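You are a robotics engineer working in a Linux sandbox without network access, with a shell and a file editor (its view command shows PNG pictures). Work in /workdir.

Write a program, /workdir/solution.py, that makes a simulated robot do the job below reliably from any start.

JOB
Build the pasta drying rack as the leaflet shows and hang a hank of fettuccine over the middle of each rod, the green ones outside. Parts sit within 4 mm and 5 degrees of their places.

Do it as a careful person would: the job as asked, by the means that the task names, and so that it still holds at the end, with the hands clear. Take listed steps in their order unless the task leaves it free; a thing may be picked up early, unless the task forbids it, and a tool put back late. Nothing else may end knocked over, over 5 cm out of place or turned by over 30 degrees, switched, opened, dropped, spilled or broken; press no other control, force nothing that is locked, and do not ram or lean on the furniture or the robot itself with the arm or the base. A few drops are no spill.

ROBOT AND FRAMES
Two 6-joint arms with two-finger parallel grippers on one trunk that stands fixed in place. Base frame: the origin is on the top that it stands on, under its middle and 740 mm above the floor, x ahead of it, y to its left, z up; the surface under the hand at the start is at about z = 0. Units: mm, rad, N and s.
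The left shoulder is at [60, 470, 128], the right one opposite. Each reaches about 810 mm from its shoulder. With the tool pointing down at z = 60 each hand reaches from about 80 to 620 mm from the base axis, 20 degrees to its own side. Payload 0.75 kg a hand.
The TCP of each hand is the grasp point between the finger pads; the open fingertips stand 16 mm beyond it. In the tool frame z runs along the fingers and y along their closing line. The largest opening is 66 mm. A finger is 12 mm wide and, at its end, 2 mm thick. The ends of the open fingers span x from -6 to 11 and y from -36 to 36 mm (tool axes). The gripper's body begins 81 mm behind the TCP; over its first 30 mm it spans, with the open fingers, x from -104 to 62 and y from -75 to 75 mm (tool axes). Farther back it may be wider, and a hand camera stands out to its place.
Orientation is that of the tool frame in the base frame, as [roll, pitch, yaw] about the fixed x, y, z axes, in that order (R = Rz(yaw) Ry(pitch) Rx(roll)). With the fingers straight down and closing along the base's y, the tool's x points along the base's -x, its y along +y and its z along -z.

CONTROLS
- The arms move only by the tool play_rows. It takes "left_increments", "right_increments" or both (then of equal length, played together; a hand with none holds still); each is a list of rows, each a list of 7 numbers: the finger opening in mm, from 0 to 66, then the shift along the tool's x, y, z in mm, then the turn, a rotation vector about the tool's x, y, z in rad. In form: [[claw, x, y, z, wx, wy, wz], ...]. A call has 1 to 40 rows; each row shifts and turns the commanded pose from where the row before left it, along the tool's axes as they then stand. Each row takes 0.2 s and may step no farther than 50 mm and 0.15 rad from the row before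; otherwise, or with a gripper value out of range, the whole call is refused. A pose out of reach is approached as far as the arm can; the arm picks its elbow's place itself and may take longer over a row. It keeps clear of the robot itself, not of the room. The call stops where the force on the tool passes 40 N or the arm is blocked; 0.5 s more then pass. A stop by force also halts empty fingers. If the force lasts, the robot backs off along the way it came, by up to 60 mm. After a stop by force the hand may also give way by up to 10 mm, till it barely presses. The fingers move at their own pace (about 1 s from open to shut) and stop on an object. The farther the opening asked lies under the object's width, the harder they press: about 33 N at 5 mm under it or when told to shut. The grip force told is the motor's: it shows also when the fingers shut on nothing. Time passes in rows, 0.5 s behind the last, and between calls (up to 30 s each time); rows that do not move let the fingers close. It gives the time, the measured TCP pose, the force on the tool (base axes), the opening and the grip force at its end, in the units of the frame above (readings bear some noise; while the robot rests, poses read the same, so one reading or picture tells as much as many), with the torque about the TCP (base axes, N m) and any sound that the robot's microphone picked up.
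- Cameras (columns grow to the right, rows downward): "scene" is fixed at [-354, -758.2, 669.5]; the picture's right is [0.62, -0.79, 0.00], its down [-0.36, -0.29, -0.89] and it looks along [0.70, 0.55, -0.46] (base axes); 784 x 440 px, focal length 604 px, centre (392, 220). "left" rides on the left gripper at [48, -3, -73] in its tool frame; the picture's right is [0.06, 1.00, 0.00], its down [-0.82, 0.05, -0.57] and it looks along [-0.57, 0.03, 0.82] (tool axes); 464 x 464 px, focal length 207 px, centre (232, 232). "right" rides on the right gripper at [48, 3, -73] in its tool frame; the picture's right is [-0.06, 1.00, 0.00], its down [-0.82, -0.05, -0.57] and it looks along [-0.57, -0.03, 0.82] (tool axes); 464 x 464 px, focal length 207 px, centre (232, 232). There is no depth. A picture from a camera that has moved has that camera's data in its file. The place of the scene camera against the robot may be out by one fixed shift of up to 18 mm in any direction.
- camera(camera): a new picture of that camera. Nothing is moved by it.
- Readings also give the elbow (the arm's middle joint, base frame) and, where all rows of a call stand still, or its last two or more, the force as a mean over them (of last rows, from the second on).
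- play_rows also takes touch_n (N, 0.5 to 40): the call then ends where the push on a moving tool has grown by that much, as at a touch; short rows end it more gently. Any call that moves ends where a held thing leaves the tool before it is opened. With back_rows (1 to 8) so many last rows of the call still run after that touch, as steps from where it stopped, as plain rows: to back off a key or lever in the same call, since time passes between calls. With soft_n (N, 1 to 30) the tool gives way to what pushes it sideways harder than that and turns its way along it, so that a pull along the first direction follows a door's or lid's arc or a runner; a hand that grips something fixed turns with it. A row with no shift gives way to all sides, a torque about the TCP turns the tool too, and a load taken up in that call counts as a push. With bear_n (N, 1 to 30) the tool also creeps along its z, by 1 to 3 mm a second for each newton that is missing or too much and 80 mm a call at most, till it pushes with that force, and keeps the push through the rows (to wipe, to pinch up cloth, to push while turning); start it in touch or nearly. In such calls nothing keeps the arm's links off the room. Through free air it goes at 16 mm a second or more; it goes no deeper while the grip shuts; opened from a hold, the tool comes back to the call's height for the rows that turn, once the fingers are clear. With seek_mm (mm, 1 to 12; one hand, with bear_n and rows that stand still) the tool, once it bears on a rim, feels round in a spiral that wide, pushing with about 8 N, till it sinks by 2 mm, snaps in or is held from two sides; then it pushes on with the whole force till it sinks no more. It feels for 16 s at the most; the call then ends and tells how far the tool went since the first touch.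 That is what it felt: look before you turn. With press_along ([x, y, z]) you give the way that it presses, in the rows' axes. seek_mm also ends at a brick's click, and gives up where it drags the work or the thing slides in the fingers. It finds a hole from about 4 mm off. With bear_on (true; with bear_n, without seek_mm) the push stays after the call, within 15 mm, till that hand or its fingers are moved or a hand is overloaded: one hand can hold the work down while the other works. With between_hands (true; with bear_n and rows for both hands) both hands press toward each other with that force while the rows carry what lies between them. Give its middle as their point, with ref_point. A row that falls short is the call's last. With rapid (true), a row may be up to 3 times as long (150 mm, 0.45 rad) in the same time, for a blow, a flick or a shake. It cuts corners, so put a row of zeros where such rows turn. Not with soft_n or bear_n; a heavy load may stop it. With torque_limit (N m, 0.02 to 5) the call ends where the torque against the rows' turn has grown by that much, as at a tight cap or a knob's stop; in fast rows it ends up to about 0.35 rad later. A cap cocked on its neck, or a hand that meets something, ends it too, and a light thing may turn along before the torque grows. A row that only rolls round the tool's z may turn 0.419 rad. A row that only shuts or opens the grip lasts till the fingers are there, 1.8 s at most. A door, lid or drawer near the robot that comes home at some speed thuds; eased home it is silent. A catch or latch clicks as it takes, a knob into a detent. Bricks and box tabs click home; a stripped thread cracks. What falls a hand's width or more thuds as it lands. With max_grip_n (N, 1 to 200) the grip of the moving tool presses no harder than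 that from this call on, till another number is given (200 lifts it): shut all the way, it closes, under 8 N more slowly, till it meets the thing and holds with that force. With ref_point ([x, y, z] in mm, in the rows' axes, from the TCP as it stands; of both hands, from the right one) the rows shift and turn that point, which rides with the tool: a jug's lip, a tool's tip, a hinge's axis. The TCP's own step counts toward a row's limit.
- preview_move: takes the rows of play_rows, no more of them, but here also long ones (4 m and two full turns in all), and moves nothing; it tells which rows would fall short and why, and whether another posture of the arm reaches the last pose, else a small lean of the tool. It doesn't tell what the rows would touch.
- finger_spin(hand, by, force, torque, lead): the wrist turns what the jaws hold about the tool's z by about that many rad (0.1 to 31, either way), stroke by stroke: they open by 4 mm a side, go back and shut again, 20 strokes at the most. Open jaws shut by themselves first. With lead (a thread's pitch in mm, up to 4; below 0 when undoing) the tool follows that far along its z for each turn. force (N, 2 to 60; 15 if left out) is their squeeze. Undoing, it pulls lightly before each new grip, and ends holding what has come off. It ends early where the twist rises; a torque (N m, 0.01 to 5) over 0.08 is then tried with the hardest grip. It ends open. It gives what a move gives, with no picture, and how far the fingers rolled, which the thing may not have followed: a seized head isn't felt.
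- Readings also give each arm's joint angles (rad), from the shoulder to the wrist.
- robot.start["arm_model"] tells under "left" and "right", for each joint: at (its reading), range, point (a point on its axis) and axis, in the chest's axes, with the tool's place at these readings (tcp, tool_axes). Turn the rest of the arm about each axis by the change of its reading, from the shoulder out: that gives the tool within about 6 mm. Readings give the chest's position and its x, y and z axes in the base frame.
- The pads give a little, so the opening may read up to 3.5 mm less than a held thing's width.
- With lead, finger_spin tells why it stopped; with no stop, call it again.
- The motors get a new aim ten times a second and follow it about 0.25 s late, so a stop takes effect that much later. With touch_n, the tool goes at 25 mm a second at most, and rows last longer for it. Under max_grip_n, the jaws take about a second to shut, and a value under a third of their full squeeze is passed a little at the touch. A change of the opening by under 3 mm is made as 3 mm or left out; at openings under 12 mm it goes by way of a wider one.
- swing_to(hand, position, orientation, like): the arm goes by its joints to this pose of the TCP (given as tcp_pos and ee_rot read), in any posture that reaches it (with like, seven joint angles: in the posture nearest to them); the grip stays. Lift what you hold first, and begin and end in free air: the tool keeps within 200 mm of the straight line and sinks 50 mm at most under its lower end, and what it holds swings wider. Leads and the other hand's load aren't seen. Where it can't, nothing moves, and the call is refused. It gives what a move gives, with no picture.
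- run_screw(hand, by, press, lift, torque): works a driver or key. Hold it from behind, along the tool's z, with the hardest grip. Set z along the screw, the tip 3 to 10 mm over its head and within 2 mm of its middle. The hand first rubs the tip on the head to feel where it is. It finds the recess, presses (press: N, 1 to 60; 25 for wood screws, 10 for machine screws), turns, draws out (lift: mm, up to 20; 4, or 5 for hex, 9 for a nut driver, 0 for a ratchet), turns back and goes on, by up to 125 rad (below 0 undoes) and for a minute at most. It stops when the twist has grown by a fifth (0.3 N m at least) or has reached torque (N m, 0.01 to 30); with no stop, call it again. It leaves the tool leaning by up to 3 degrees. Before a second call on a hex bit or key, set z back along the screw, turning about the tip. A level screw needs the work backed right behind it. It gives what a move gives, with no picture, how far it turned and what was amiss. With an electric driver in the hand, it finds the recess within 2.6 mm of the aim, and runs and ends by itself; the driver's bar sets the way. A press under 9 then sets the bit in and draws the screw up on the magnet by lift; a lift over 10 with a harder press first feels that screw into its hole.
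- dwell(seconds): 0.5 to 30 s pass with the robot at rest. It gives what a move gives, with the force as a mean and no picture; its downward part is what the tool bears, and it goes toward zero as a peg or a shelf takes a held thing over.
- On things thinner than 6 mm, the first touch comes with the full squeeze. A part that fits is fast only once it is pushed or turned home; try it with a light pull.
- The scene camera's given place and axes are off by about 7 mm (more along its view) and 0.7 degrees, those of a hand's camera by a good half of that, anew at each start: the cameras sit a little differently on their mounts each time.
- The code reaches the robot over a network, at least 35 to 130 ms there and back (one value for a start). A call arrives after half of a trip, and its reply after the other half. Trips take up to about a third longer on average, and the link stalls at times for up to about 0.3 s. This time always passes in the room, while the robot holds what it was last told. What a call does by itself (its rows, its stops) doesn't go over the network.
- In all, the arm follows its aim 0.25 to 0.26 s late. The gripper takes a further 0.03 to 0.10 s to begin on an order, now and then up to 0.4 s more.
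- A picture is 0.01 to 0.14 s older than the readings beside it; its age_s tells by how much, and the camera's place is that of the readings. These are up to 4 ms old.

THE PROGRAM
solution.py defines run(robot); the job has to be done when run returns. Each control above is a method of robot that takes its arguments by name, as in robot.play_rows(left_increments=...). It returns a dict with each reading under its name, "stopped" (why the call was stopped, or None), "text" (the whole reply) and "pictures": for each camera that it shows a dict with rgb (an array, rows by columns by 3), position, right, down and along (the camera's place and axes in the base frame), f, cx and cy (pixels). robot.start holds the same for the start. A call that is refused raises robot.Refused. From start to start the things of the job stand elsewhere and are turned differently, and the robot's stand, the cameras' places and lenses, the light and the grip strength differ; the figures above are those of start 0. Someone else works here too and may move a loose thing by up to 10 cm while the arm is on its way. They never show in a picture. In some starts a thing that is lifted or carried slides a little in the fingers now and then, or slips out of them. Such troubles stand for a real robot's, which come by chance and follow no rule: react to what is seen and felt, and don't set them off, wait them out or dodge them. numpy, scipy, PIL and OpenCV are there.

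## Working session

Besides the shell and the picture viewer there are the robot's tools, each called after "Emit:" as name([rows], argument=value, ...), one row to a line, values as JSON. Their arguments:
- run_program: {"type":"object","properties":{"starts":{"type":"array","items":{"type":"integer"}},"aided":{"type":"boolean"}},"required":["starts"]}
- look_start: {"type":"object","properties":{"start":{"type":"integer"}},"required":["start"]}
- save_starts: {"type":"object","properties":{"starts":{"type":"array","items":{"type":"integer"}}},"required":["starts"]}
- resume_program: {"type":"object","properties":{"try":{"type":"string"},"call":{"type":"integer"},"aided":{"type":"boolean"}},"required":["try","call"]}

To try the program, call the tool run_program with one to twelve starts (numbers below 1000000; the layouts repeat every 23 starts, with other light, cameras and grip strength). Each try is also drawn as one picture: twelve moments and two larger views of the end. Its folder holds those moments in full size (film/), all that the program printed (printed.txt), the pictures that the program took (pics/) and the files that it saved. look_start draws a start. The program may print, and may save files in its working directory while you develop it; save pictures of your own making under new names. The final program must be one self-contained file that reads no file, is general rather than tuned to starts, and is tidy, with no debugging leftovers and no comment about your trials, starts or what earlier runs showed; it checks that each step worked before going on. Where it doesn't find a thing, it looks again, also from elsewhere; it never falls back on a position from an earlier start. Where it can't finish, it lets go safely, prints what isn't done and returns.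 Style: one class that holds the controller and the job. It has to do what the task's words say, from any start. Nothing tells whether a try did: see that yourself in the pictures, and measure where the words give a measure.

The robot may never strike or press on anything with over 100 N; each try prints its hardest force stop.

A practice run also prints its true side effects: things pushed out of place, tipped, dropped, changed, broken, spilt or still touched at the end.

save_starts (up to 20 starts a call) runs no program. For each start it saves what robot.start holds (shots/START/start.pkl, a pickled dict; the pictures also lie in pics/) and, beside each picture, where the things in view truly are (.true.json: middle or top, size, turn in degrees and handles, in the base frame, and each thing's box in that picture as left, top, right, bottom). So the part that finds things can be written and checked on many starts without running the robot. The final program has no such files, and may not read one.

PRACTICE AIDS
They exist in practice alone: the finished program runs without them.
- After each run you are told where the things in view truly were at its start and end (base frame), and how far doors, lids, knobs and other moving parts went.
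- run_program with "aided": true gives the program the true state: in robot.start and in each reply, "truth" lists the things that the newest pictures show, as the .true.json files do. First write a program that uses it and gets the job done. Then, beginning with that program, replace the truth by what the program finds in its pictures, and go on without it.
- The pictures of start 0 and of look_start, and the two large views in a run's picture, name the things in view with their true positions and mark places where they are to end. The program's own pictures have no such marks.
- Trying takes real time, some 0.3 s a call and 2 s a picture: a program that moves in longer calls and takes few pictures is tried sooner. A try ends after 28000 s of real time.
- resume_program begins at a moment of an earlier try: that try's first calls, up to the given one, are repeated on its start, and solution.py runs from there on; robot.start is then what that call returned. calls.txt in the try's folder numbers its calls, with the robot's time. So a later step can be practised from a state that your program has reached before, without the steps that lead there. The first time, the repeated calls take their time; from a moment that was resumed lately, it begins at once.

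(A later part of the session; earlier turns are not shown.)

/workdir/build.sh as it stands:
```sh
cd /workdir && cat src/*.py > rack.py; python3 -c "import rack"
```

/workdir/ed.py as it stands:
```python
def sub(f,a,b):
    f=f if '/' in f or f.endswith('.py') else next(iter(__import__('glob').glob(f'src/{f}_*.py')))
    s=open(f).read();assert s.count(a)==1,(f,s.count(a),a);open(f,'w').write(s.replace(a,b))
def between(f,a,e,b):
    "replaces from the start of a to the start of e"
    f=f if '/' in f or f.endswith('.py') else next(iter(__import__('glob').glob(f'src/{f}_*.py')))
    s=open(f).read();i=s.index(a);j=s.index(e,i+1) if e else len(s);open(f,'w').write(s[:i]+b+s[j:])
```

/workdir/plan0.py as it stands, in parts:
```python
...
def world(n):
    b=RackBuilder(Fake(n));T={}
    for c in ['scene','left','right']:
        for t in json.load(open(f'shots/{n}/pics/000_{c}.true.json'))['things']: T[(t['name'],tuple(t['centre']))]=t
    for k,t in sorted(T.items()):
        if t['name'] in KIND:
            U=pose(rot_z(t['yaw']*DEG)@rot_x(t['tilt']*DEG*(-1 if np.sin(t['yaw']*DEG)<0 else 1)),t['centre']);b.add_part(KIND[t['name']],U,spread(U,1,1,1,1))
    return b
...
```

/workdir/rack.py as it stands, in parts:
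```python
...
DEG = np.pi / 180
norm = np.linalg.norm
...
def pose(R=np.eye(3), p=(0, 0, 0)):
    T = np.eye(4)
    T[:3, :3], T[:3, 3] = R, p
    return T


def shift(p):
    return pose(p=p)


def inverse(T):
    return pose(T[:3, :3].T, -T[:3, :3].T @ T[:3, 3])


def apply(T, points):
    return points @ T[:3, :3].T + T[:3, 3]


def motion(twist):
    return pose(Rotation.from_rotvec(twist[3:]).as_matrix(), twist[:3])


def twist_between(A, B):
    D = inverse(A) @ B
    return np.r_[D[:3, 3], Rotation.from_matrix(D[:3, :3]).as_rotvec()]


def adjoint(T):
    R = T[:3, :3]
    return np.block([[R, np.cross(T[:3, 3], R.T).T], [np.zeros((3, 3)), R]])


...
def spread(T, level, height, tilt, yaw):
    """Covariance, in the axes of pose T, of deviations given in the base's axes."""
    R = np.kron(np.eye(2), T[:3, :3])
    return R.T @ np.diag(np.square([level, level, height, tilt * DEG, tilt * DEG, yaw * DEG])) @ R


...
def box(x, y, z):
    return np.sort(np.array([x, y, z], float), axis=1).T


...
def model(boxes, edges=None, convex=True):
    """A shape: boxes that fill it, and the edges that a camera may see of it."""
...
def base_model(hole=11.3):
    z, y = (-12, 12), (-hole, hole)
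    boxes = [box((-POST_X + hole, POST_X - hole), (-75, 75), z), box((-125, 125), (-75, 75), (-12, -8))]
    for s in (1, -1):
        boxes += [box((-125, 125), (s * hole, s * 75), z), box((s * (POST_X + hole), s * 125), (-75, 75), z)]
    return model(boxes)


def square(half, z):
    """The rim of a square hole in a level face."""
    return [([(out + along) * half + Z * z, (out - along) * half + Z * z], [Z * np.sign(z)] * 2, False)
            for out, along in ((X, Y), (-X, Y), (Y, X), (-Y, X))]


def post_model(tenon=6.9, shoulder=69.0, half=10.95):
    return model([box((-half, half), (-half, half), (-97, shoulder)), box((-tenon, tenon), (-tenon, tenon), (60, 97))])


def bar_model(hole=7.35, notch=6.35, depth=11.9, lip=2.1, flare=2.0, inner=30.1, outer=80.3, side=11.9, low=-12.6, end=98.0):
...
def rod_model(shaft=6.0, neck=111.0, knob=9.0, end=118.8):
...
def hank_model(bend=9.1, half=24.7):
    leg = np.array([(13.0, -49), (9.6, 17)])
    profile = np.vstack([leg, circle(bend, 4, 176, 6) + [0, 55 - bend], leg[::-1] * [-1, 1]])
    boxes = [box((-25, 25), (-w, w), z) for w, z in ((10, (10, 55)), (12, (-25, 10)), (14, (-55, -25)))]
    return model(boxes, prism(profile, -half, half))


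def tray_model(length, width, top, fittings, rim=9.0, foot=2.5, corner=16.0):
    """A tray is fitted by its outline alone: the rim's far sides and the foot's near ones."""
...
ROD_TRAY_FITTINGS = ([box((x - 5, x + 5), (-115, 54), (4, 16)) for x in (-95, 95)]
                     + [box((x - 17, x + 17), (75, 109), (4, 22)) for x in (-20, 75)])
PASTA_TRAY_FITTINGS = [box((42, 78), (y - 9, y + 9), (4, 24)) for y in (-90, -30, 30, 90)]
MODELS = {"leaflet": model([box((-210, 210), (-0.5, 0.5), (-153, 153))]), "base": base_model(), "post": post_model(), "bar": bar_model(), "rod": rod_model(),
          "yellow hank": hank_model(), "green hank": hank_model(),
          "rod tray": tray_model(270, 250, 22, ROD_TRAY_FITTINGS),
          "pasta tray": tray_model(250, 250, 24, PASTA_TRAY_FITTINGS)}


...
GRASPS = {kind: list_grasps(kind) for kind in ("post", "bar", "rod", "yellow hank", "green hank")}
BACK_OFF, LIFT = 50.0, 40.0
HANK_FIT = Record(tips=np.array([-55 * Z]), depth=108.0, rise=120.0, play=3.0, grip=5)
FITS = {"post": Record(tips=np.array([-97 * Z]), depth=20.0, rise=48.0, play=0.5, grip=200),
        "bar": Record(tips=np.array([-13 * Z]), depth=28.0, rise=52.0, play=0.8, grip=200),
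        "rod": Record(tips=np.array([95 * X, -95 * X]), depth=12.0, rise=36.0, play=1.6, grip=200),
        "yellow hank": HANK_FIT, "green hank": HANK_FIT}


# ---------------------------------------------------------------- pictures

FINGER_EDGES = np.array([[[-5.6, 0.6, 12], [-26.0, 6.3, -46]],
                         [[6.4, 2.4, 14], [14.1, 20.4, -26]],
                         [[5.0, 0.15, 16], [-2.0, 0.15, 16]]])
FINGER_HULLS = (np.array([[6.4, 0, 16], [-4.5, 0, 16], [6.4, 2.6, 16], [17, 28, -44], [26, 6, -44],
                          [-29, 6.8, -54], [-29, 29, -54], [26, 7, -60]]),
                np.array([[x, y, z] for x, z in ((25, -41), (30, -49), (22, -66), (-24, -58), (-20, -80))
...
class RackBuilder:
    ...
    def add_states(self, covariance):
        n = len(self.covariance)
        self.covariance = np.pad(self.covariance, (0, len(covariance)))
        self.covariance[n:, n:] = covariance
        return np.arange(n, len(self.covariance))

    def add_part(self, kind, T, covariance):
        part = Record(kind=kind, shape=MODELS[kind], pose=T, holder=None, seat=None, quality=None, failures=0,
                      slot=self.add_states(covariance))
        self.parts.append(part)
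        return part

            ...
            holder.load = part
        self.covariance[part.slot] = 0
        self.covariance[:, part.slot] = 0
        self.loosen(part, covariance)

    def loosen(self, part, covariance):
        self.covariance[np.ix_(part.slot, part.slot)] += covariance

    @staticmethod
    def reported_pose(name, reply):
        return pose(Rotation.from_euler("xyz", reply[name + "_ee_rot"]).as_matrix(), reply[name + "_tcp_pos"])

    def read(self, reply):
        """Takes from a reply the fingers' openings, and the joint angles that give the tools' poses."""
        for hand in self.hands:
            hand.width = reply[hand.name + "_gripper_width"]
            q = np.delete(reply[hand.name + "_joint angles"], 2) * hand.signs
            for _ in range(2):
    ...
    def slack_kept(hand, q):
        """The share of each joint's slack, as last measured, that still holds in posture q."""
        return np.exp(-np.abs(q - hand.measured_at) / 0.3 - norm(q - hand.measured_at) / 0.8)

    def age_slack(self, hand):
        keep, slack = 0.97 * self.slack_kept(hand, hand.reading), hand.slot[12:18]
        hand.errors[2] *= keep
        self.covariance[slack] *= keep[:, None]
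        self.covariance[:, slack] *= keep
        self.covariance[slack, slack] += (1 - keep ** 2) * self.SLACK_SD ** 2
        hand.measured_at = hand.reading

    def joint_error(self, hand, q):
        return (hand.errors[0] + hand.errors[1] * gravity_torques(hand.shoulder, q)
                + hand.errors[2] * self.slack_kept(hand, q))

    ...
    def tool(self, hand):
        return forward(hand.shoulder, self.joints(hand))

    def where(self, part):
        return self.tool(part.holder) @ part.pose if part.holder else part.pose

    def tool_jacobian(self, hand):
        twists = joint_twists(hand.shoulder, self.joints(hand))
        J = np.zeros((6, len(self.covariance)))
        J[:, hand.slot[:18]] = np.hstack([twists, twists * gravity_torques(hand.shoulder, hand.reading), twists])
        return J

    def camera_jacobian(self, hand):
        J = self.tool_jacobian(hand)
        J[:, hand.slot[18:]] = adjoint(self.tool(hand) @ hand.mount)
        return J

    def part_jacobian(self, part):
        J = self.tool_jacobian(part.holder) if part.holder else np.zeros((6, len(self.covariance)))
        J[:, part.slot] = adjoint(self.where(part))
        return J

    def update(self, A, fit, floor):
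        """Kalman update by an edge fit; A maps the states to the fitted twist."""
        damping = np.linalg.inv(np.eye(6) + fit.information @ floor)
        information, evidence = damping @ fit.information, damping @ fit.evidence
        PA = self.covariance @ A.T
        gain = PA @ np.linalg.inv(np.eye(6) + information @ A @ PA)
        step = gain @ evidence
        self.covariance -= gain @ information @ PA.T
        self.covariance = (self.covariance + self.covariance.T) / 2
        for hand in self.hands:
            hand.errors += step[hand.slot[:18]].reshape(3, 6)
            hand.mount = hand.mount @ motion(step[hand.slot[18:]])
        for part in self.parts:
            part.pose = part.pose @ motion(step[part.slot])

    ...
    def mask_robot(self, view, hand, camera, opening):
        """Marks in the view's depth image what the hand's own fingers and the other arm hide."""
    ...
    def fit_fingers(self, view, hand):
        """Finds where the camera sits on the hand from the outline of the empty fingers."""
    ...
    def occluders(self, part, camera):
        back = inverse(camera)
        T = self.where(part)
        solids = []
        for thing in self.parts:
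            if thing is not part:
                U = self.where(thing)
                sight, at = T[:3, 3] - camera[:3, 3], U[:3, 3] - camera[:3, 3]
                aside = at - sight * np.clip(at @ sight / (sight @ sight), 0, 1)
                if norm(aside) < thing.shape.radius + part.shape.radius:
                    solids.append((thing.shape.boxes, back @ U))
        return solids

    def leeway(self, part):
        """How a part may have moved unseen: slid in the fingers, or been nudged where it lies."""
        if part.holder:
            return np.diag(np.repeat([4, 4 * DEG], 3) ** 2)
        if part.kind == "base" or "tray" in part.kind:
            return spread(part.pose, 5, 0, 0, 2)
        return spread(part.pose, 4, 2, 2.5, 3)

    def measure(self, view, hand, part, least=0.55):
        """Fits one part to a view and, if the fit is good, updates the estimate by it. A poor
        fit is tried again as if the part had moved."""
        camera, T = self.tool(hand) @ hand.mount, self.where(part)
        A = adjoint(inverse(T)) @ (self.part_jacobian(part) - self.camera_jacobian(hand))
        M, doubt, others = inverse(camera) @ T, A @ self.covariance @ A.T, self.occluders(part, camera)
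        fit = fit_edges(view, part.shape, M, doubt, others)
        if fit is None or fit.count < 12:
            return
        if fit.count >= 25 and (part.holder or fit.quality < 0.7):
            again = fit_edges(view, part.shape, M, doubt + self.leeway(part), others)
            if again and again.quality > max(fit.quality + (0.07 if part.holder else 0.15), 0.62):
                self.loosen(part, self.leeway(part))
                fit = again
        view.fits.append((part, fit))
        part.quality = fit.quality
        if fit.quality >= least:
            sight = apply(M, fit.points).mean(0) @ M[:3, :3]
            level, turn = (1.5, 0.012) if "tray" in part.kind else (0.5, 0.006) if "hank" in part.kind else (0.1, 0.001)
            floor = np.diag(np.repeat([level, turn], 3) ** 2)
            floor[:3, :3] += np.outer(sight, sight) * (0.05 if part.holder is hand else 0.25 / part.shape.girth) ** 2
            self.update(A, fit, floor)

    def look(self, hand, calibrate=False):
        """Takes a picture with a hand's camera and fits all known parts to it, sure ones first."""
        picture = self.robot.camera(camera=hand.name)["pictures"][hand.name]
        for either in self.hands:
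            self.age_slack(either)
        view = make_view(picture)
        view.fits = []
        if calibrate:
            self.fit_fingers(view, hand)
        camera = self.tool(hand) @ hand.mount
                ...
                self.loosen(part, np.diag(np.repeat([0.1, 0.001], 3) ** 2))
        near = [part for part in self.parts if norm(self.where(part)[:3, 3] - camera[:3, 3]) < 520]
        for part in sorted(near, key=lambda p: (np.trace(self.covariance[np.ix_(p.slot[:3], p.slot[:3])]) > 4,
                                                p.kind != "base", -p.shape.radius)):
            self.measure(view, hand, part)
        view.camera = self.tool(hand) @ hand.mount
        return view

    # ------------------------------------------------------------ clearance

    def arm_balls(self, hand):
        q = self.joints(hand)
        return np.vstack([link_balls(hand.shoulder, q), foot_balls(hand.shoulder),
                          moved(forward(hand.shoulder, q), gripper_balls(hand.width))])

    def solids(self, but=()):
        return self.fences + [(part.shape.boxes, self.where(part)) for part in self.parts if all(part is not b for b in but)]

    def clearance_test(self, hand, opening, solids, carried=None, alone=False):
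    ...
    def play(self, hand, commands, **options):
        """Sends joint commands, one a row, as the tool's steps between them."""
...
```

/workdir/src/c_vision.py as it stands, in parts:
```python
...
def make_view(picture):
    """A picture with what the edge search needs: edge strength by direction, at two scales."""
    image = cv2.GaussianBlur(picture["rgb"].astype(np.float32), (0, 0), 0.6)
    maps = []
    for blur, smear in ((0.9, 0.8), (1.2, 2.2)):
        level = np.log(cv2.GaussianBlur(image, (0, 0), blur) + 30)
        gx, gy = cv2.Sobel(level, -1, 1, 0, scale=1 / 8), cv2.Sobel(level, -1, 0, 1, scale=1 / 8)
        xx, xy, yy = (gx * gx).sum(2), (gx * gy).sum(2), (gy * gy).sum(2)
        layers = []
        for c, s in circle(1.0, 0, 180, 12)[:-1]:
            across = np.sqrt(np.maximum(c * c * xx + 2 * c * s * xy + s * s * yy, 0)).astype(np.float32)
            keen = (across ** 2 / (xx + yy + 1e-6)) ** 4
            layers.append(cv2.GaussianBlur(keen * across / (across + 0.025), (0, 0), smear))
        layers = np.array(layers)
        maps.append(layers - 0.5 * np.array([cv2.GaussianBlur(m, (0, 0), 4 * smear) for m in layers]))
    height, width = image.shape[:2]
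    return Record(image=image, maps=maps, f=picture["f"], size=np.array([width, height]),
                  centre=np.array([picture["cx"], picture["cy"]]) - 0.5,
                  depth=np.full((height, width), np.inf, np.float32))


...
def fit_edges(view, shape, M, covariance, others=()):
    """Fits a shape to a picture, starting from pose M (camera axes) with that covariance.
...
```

```bash
cd /workdir && cat > st.py <<'E'
import re,sys,collections,numpy as np
d=collections.defaultdict(list)
for l in open('runs/021_start0/printed.txt'):
    if l.startswith('  look'):
        for k,h,q,c in re.findall(r' ([a-z]{2})(\*?)(\d+)/(\d+)',l): d[k+h].append((int(q),int(c)))
for k,v in sorted(d.items()):
    v=np.array(v)
    print(k,' | '.join('%d-%d: n=%d '%(a,b,m.sum())+str(np.percentile(v[m,0],[0,3,10,50]).round()) for a,b in((12,25),(25,45),(45,999)) if (m:=(v[:,1]>=a)&(v[:,1]<b)).any()))
E
python3 st.py; grep -v "  look" runs/021_start0/printed.txt | cut -c1-170 | sed -n 1,75p
```

```text
ba 12-25: n=39 [76. 76. 80. 91.] | 25-45: n=57 [69. 72. 75. 90.] | 45-999: n=105 [69. 76. 78. 89.]
ba* 45-999: n=14 [77. 78. 79. 84.]
gr 12-25: n=19 [57. 60. 64. 87.] | 25-45: n=18 [76. 77. 79. 86.] | 45-999: n=18 [56. 57. 58. 66.]
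gr* 12-25: n=4 [76. 77. 78. 84.] | 45-999: n=4 [68. 68. 69. 74.]
pa 12-25: n=13 [ 92.  92.  93. 100.] | 25-45: n=27 [ 83.  89.  96. 100.] | 45-999: n=13 [85. 85. 86. 95.]
po 12-25: n=24 [59. 62. 66. 88.] | 25-45: n=33 [65. 67. 78. 95.] | 45-999: n=25 [60. 61. 73. 88.]
po* 25-45: n=2 [87. 87. 87. 88.] | 45-999: n=20 [88. 88. 92. 95.]
ro 12-25: n=37 [40. 62. 81. 93.] | 25-45: n=80 [51. 61. 71. 90.] | 45-999: n=125 [61. 66. 70. 85.]
ro* 45-999: n=22 [71. 72. 72. 80.]
ye 12-25: n=12 [34. 34. 38. 84.] | 25-45: n=17 [71. 75. 82. 93.] | 45-999: n=17 [49. 50. 56. 73.]
ye* 25-45: n=1 [69. 69. 69. 69.] | 45-999: n=7 [70. 70. 71. 88.]
PLAN post r 0.3 w22 l60/60 t 10.7
width 21.0 inhand [-0.9  0.1 -2.1 -0.2  1.   0. ]
  at 26 [ 0.5  0.7 32.3] [-0.2  0.2 -0.1]
  at 29 [-0.6  0.8 26.5] [-0.1 -0.2 -0. ]
  at 30 [-0.1  0.7 23.7] [ 0.  -0.1  0. ]
  at 31 [-0.1  0.8 22.7] [ 0.1 -0.1  0. ]
  at 32 [ 0.2  0.4 22.5] [ 0.1 -0.1  0. ]
  at 33 [ 0.4 -0.1 17.7] [0.  0.4 0.3]
  at 36 [-1.5  0.6 29.1] [ 0.4 -0.3  0.4]
  at 39 [ 0.5  0.7 26.9] [-0.5  0.  -0. ]
  at 40 [ 0.8 -0.4 25.2] [-0.5  0.2 -0.1]
  at 41 [ 0.8 -1.3 23.1] [-0.1  0.3 -0.1]
  at 42 [-0.2 -1.3 21. ] [0.4 0.  0.2]
  at 43 [-0.7  1.2 22.2] [ 0.1 -0.1  0.1]
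  at 44 [ 0.5  1.8 17.8] [-0.1  0.3  0.2]
  at 47 [ 0.4 -0.4 30.7] [0.4 0.1 0.1]
  at 50 [-0.8  0.2 27.9] [-0.1 -0.1  0. ]
  at 51 [-0.2  1.6 24.4] [-0.1 -0.1  0.4]
  at 52 [ 0.4 -0.6 22.3] [ 0.1 -0.   0.2]
  at 53 [ 0.  -0.7 22.3] [ 0.1 -0.   0.2]
  at 54 [-0.5  0.4 22.2] [0.  0.  0.1]
  at 55 [-0.2  0.6 13.6] [ 0.2  0.2 -0. ]
  at 56 [-0.3  0.6  9.3] [ 0.2  0.1 -0.3]
  at 57 [ 0.1  0.9 -0.2] [ 0.3  0.1 -0.1]
END [ 0.4 -0.9 -0.6  0.2  0.1 -0.3] [453.8 -96.2 100.8] [([455.0, -99.0, 101.0], 164.0, 0)]
PLAN post l 0.1 w22 l44/45 t 66.0
width 21.0 inhand [-0.2  0.3  0.   0.3  0.1  0.4]
  at 77 [-1.7  1.4 31.4] [-0.2 -0.5 -0.3]
  at 80 [ 0.8  0.2 25.7] [-0.2 -0.1 -0.2]
  at 81 [ 1.1 -0.3 24.1] [-0.1  0.1  0.1]
  at 82 [ 0.3  0.2 22.7] [-0.2 -0.1  0.1]
  at 83 [ 0.6 -1.1 13.6] [ 0.2  0.3 -0.1]
  at 84 [ 0.9 -1.5 10.7] [ 0.5  0.5 -0.1]
  at 85 [ 0.9 -1.5  1.4] [0.5 0.1 0.4]
END [-0.1  0.2  0.5 -0.1 -0.  -0. ] [271.2 -46.3 100.9] [([272.0, -46.0, 101.0], -106.0, 0)]
PLAN bar r 1.6 w47 l31/30 t 103.0
width 46.2 inhand [-1.1  0.  -0.2  0.1 -0.2 -0.4]
  at 106 [ 0.6  1.9 37.6] [ 0.2 -0.3  0. ]
  at 109 [ 0.2 -0.2 33.6] [ 0.4 -0.3 -0.2]
  at 110 [-0.2  0.1 32.6] [-0.   0.2 -0.2]
  at 111 [-1.2  0.1 22.1] [-0.   0.2  0.2]
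  at 112 [-0.9  0.8 13.2] [0.  0.1 0.2]
  at 113 [-0.1 -0.3 -0.3] [-0.3  0.2  0.3]
END [ 0.3 -0.3 -0.2 -0.1  0.8  0.4] [453.3 -97.2 183.2] [([455.0, -98.0, 182.0], -16.0, 0)]
PLAN bar r 1.8 w24 l1/0 t 138.6
width 23.4 inhand [-0.  -1.6  1.   0.2  0.9  0.1]
  at 133 [-0.   1.3 39.8] [ 0. -0.  0.]
  at 136 [-0.5  0.3 32.5] [ 0.3 -0.2  0.2]
  at 137 [ 1.4 -0.5 31.3] [ 0.   0.3 -0.1]
  at 138 [ 1.3 -0.9 30.8] [ 0.   0.3 -0.1]
  at 139 [ 0.4 -0.3 30.7] [ 0.   0.2 -0.2]
  at 140 [ 0.3  0.3 22.2] [ 0.1  0.2 -0.2]
  at 141 [-0.   0.4 12.5] [0.1 0.2 0.1]
  at 142 [-0.   0.5  0. ] [-0.4  0.3  0.1]
END [-0.1 -0.2  0.6 -0.2 -0.5  0.1] [270.3 -46.6 183.5] [([272.0, -46.0, 182.0], 164.0, 0)]
PLAN rod l 1.2 w12 l0/60 t 182.2
width 10.6 inhand [ 1.2  0.  -0.   0.4 -0.1  0. ]
  at 160 [ 0.5 -0.1 20.2] [ 0.5 -0.1 19.5] [-0.2 -0.2  0. ]
  at 162 [ 0.1 -1.1 17.9] [ 0.3 -0.1 16.1] [-0.1 -0.5  0.3]
  at 163 [-1.2  0.5 15.9] [-1.1  0.9 14.7] [ 0.  -0.4  0.1]
  at 164 [0.  0.1 4.5] [0.  0.2 3.9] [-0.2 -0.2  0. ]
  at 165 [0.  0.  4.4] [0.  0.1 3.8] [-0.2 -0.2  0. ]
  at 166 [-0.6 -0.7 -3.3] [-0.8 -1.6 -2.7] [ 0.4  0.2 -0.3]
END [ 1.5 -0.7  0.5 -0.2  0.4 -0.6] [ 340.1 -149.4  188.8] [([342.0, -149.0, 189.0], -16.0, 67)]
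PLAN rod l 0.4 w12 l1/60f t 221.1
width 10.6 inhand [-3.3 -1.8  1.  -0.1 -0.3 -0. ]
  at 182 [-2.  -0.5 24. ] [-2.1 -0.8 23.5] [-0.  -0.2 -0.1]
  at 184 [-0.7 -0.8 18. ] [-0.8 -0.9 16.9] [-0.1 -0.3 -0. ]
  at 185 [-0.4  0.4 14.3] [-0.6 -0.4 14.1] [-0.2 -0.1 -0.3]
  at 186 [ 0.1 -0.8  9. ] [ 0.3 -0.2  7.8] [ 0.4 -0.4  0.2]
  at 188 [ 0.7  0.4 25.6] [ 0.5  0.  25.2] [ 0.  -0.1 -0.1]
  at 190 [-1.4  0.3 18.7] [-1.7 -0.6 18.4] [ 0.1 -0.1 -0.3]
  at 191 [-0.4  0.1 16.6] [-0.4  0.2 16.6] [-0.  0.  0.]
  at 192 [-0.6 -1.3  8.7] [-0.3 -0.2  6. ] [ 0.3 -0.8  0.3]
  at 194 [ 0.  -0.7 23. ] [-0.2 -1.4 21.1] [-0.1 -0.6 -0.2]
```

```bash
cd /workdir && cp -r src src_021 && cat > e1.py <<'E'
from ed import *
between('d','    def add_part(self','    @staticmethod\n    def reported_pose','''    def add_part(self, kind, T, covariance, ground=None):
        part = Record(kind=kind, shape=MODELS[kind], holder=None, seat=None, quality=None, lost=False,
                      searches=0, failures=0, slot=self.add_states(np.zeros((6, 6))))
        self.parts.append(part)
        self.reset(part, T, covariance, ground=ground)
        return part

    def reset(self, part, T, covariance, holder=None, ground=None):
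        """Starts a part's estimate anew at pose T, fixed to a hand, to another part or to the room."""
        if part.holder:
            part.holder.load = None
        if part.seat:
            part.seat.part = None
        if holder:
            holder.load = part
        part.holder, part.ground, part.seat, part.doubts, part.lift = holder, ground, None, 0, LIFT
        part.pose = inverse(self.frame(part)) @ T
        self.transform(part.slot, np.zeros((6, 6)), covariance)

    def transform(self, slot, J, noise):
        """Maps the errors of six states by J and adds noise to them."""
        self.covariance[slot] = J @ self.covariance[slot]
        self.covariance[:, slot] = self.covariance[:, slot] @ J.T
        self.covariance[np.ix_(slot, slot)] += noise

    def loosen(self, part, covariance):
        self.transform(part.slot, np.eye(6), covariance)

    def jostle(self):
        """Allows for the rack having been nudged, and for its parts having shifted within their play."""
        self.loosen(self.base, spread(self.base.pose, 0.6, 0, 0, 0.15))
        for part in self.parts:
            if part.seat:
                fit, home = FITS[part.kind], part.seat.home
                pivot = adjoint(shift(fit.tips.mean(0)))
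                part.pose = home @ motion(0.85 * twist_between(home, part.pose))
                self.transform(part.slot, 0.85 * np.eye(6), 0.28 * pivot @ spread(home, *fit.slack) @ pivot.T)

''')
between('d','    def age_slack(','    def joint_error','''    def age_slack(self, hand):
        keep = 0.97 * self.slack_kept(hand, hand.reading)
        hand.errors[2] *= keep
        self.transform(hand.slot[12:18], np.diag(keep), np.diag((1 - keep ** 2) * self.SLACK_SD ** 2))
        hand.measured_at = hand.reading

''')
between('d','    def where(self','    def tool_jacobian','''    def camera(self, hand):
        return self.tool(hand) @ hand.mount

    def frame(self, part):
        return self.tool(part.holder) if part.holder else self.where(part.ground) if part.ground else np.eye(4)

    def where(self, part):
        return self.frame(part) @ part.pose

''')
between('d','    def part_jacobian','    def update(self','''    def part_jacobian(self, part):
        J = (self.tool_jacobian(part.holder) if part.holder else self.part_jacobian(part.ground) if part.ground
             else np.zeros((6, len(self.covariance))))
        J[:, part.slot] = adjoint(self.where(part))
        return J

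    def sight_jacobian(self, hand, part):
        """How the states move a part, in its own axes, against a hand's camera."""
        return adjoint(inverse(self.where(part))) @ (self.part_jacobian(part) - self.camera_jacobian(hand))

''')
sub('d','adjoint(self.tool(hand) @ hand.mount)','adjoint(self.camera(hand))')
sub('d','            if thing is not part:\n','            if thing is not part and not thing.lost:\n')
between('d','    def leeway(','    # ------------------------------------------------------------ clearance','''    def leeway(self, part):
        """How a part may have moved unseen: slid in the fingers, or been nudged where it lies."""
        if part.holder:
            J = adjoint(inverse(part.pose) @ shift(8 * Z))
            return J @ np.diag(np.square([4, 0.5, 4, 1.5 * DEG, 6 * DEG, DEG])) @ J.T
        if part.kind not in FITS:
            return spread(self.where(part), 5, 0, 0, 2)
        return spread(self.where(part), 4, 2, 2.5, 3)

    def measure(self, view, hand, part):
        """Fits one part to a view and, if the fit is good, updates the estimate by it. A poor
        fit of a part that can move is tried again as if it had."""
        camera, A = self.camera(hand), self.sight_jacobian(hand, part)
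        M, doubt, others = inverse(camera) @ self.where(part), A @ self.covariance @ A.T, self.occluders(part, camera)
        fit = fit_edges(view, part.shape, M, doubt, others)
        if fit is None or fit.count < 12:
            return
        if fit.count >= (12 if part.holder else 40) and not part.seat:
            for scale in (1, 9) if part.holder else (1,):
                if fit.quality < 0.7 or (part.holder and scale == 1):
                    again = fit_edges(view, part.shape, M, doubt + scale * self.leeway(part), others)
                    if again and again.quality > max(fit.quality + (0.07 if part.holder else 0.15), 0.62):
                        self.loosen(part, scale * self.leeway(part))
                        fit = again
        view.fits.append((part, fit))
        part.quality = fit.quality
        part.doubts = 0 if fit.quality > 0.7 else part.doubts + (fit.quality < 0.5 and fit.count >= 25)
        if fit.quality >= 0.55:
            sight = apply(M, fit.points).mean(0) @ M[:3, :3]
            level, turn = MODEL_ERRORS.get(part.kind, (0.1, 0.001))
            floor = np.diag(np.repeat([level, turn], 3) ** 2)
            floor[:3, :3] += np.outer(sight, sight) * (0.05 if part.holder is hand else 0.25 / part.shape.girth) ** 2
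            self.update(A, fit, floor)

    def look(self, hand, calibrate=False):
        """Takes a picture with a hand's camera and fits all known parts to it, sure ones first."""
        view = make_view(self.robot.camera(camera=hand.name)["pictures"][hand.name])
        for either in self.hands:
            self.age_slack(either)
        if calibrate:
            self.fit_fingers(view, hand)
        camera = self.camera(hand)
        self.mask_robot(view, hand, camera, hand.width)
        for part in self.parts:
            part.quality = None
            if part.holder:
                self.loosen(part, np.diag(np.repeat([0.1, 0.001], 3) ** 2))
        self.measure_all(view, hand, self.parts)
        return view

    def measure_all(self, view, hand, parts):
        eye = self.camera(hand)[:3, 3]
        for part in sorted(parts, key=lambda part: (part.doubts, part.kind != "base", -part.shape.radius)):
            if not part.lost and norm(self.where(part)[:3, 3] - eye) < 520:
                self.measure(view, hand, part)
        view.camera = self.camera(hand)

''')
sub('d','''        return self.fences + [(part.shape.boxes, self.where(part)) for part in self.parts if all(part is not b for b in but)]''',
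'''        return self.fences + [(part.shape.boxes, self.where(part)) for part in self.parts
                              if not part.lost and all(part is not other for other in but)]''')
sub('src/c_vision.py','''                  depth=np.full((height, width), np.inf, np.float32))''','''                  depth=np.full((height, width), np.inf, np.float32), fits=[])''')
sub('a','''MODELS = {"leaflet": model([box((-210, 210), (-0.5, 0.5), (-153, 153))]), "base": base_model(), "post": post_model(), "bar": bar_model(), "rod": rod_model(),
          "yellow hank": hank_model(), "green hank": hank_model(),
          "rod tray": tray_model(270, 250, 22, ROD_TRAY_FITTINGS),
          "pasta tray": tray_model(250, 250, 24, PASTA_TRAY_FITTINGS)}
''','''MODELS = {"base": base_model(), "post": post_model(), "bar": bar_model(), "rod": rod_model(),
          "yellow hank": hank_model(), "green hank": hank_model(),
          "rod tray": tray_model(270, 250, 22, ROD_TRAY_FITTINGS),
          "pasta tray": tray_model(250, 250, 24, PASTA_TRAY_FITTINGS),
          "leaflet": model([box((-210, 210), (-0.5, 0.5), (-153, 153))])}
MODEL_ERRORS = {"yellow hank": (0.5, 0.006), "green hank": (0.5, 0.006), "rod tray": (1.5, 0.012),
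                "pasta tray": (1.5, 0.012), "leaflet": (4.0, 0.03)}

# The places that a tray's fittings have for the parts, in the tray's axes.
KITS = {"rod tray": [("rod", (0, y, 11)) for y in (-95, -52, -9, 34)] + [("post", (x, 92, 90)) for x in (-20, 75)],
        "pasta tray": [("bar", (x, 0, 5)) for x in (-88, -28)] + [("green hank", (60, y, 47)) for y in (-90, 30)]
                      + [("yellow hank", (60, y, 47)) for y in (-30, 90)]}
''')
between('b','BACK_OFF, LIFT',None,'''BACK_OFF, LIFT = 50.0, 40.0


def fitting(tips, depth, rise, play, slack, grip=200):
    """How a part goes into its seat: its `tips` enter `depth` over their places and must be within
    `play` of the opening; it is clear at `rise`, and once seated it shifts by `slack` (see spread)."""
    return Record(tips=np.array(tips, float), depth=depth, rise=rise, play=play, slack=slack, grip=grip)


HANK_FIT = fitting([-55 * Z], 108, 120, 3.0, (2.5, 1.5, 1.5, 2), grip=5)
FITS = {"post": fitting([-97 * Z], 20, 48, 0.5, (0.3, 0.3, 0.9, 1)),
        "bar": fitting([-13 * Z], 28, 52, 0.8, (2.2, 0.6, 1.2, 1.8)),
        "rod": fitting([95 * X, -95 * X], 12, 36, 1.6, (2.5, 1.5, 1, 1)),
        "yellow hank": HANK_FIT, "green hank": HANK_FIT}
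''')
E
python3 e1.py && sh build.sh && python3 - <<'E'
import sys;sys.path.insert(0,'/workdir')
from plan0 import *
# check kit offsets
for n in (0,2,5,12):
    b=world(n)
    for tr in b.parts:
        if 'tray' in tr.kind:
            print(n,tr.kind,[(p.kind[:3],twist_between(tr.pose,p.pose)[[0,1,2,5]].round(1).tolist()) for p in b.parts if p is not tr and p.kind!='base' and norm(p.pose[:2,3]-tr.pose[:2,3])<150])
E
```

```text
0 pasta tray [('yel', [59.8, -29.9, 47.0, 0.0]), ('yel', [60.4, 89.6, 47.0, 0.0]), ('bar', [-28.2, 0.5, 5.0, 0.0]), ('bar', [-88.4, 1.3, 5.0, 0.0]), ('gre', [59.1, -90.2, 47.0, 0.0]), ('gre', [59.6, 30.3, 47.0, 0.0])]
0 rod tray [('rod', [0.7, -95.0, 11.0, 0.0]), ('rod', [0.9, -52.0, 11.0, 0.0]), ('rod', [0.2, -9.0, 11.0, 0.0]), ('rod', [0.4, 34.0, 11.0, 0.0]), ('pos', [74.4, 92.3, 90.0, 0.0]), ('pos', [-20.6, 91.7, 90.0, 0.0])]
2 pasta tray [('yel', [60.0, -30.0, 47.0, 0.0]), ('yel', [60.0, 90.0, 47.0, 0.0]), ('bar', [-28.0, 0.0, 5.0, 0.0]), ('bar', [-88.0, 0.0, 5.0, 0.0]), ('gre', [60.0, -90.0, 47.0, 0.0]), ('gre', [60.0, 30.0, 47.0, 0.0])]
2 rod tray [('rod', [-0.0, -95.0, 11.0, 0.0]), ('rod', [0.0, -52.0, 11.0, 0.0]), ('rod', [0.0, -9.0, 11.0, 0.0]), ('rod', [0.0, 34.0, 11.0, 0.0]), ('pos', [75.0, 92.0, 90.0, 0.0]), ('pos', [-20.0, 92.0, 90.0, 0.0])]
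5 pasta tray [('yel', [59.5, -30.2, 47.0, 0.0]), ('yel', [59.8, 90.0, 47.0, 0.0]), ('bar', [-88.1, 0.6, 5.0, 0.0]), ('bar', [-28.1, -0.5, 5.0, 0.0]), ('gre', [59.4, -90.2, 47.0, 0.0]), ('gre', [59.6, 29.9, 47.0, 0.0])]
5 rod tray [('rod', [-0.0, -95.0, 11.0, 0.0]), ('rod', [0.0, -52.0, 11.0, 0.0]), ('rod', [0.0, -9.0, 11.0, 0.0]), ('rod', [0.0, 34.0, 11.0, 0.0]), ('pos', [75.0, 92.0, 90.0, 0.0]), ('pos', [-20.0, 92.0, 90.0, 0.0])]
12 pasta tray [('yel', [59.8, -29.9, 47.0, 0.0]), ('yel', [60.3, 90.6, 47.0, 0.0]), ('bar', [-28.2, 0.5, 5.0, 0.0]), ('bar', [-88.4, 0.3, 5.0, 0.0]), ('gre', [60.0, -89.1, 47.0, 0.0]), ('gre', [59.6, 30.3, 47.0, 0.0])]
12 rod tray [('rod', [-0.0, -95.0, 11.0, 0.0]), ('rod', [0.0, -52.0, 11.0, 0.0]), ('rod', [0.0, -9.0, 11.0, 0.0]), ('rod', [0.0, 34.0, 11.0, 0.0]), ('pos', [75.0, 92.0, 90.0, 0.0]), ('pos', [-20.0, 92.0, 90.0, 0.0])]
```

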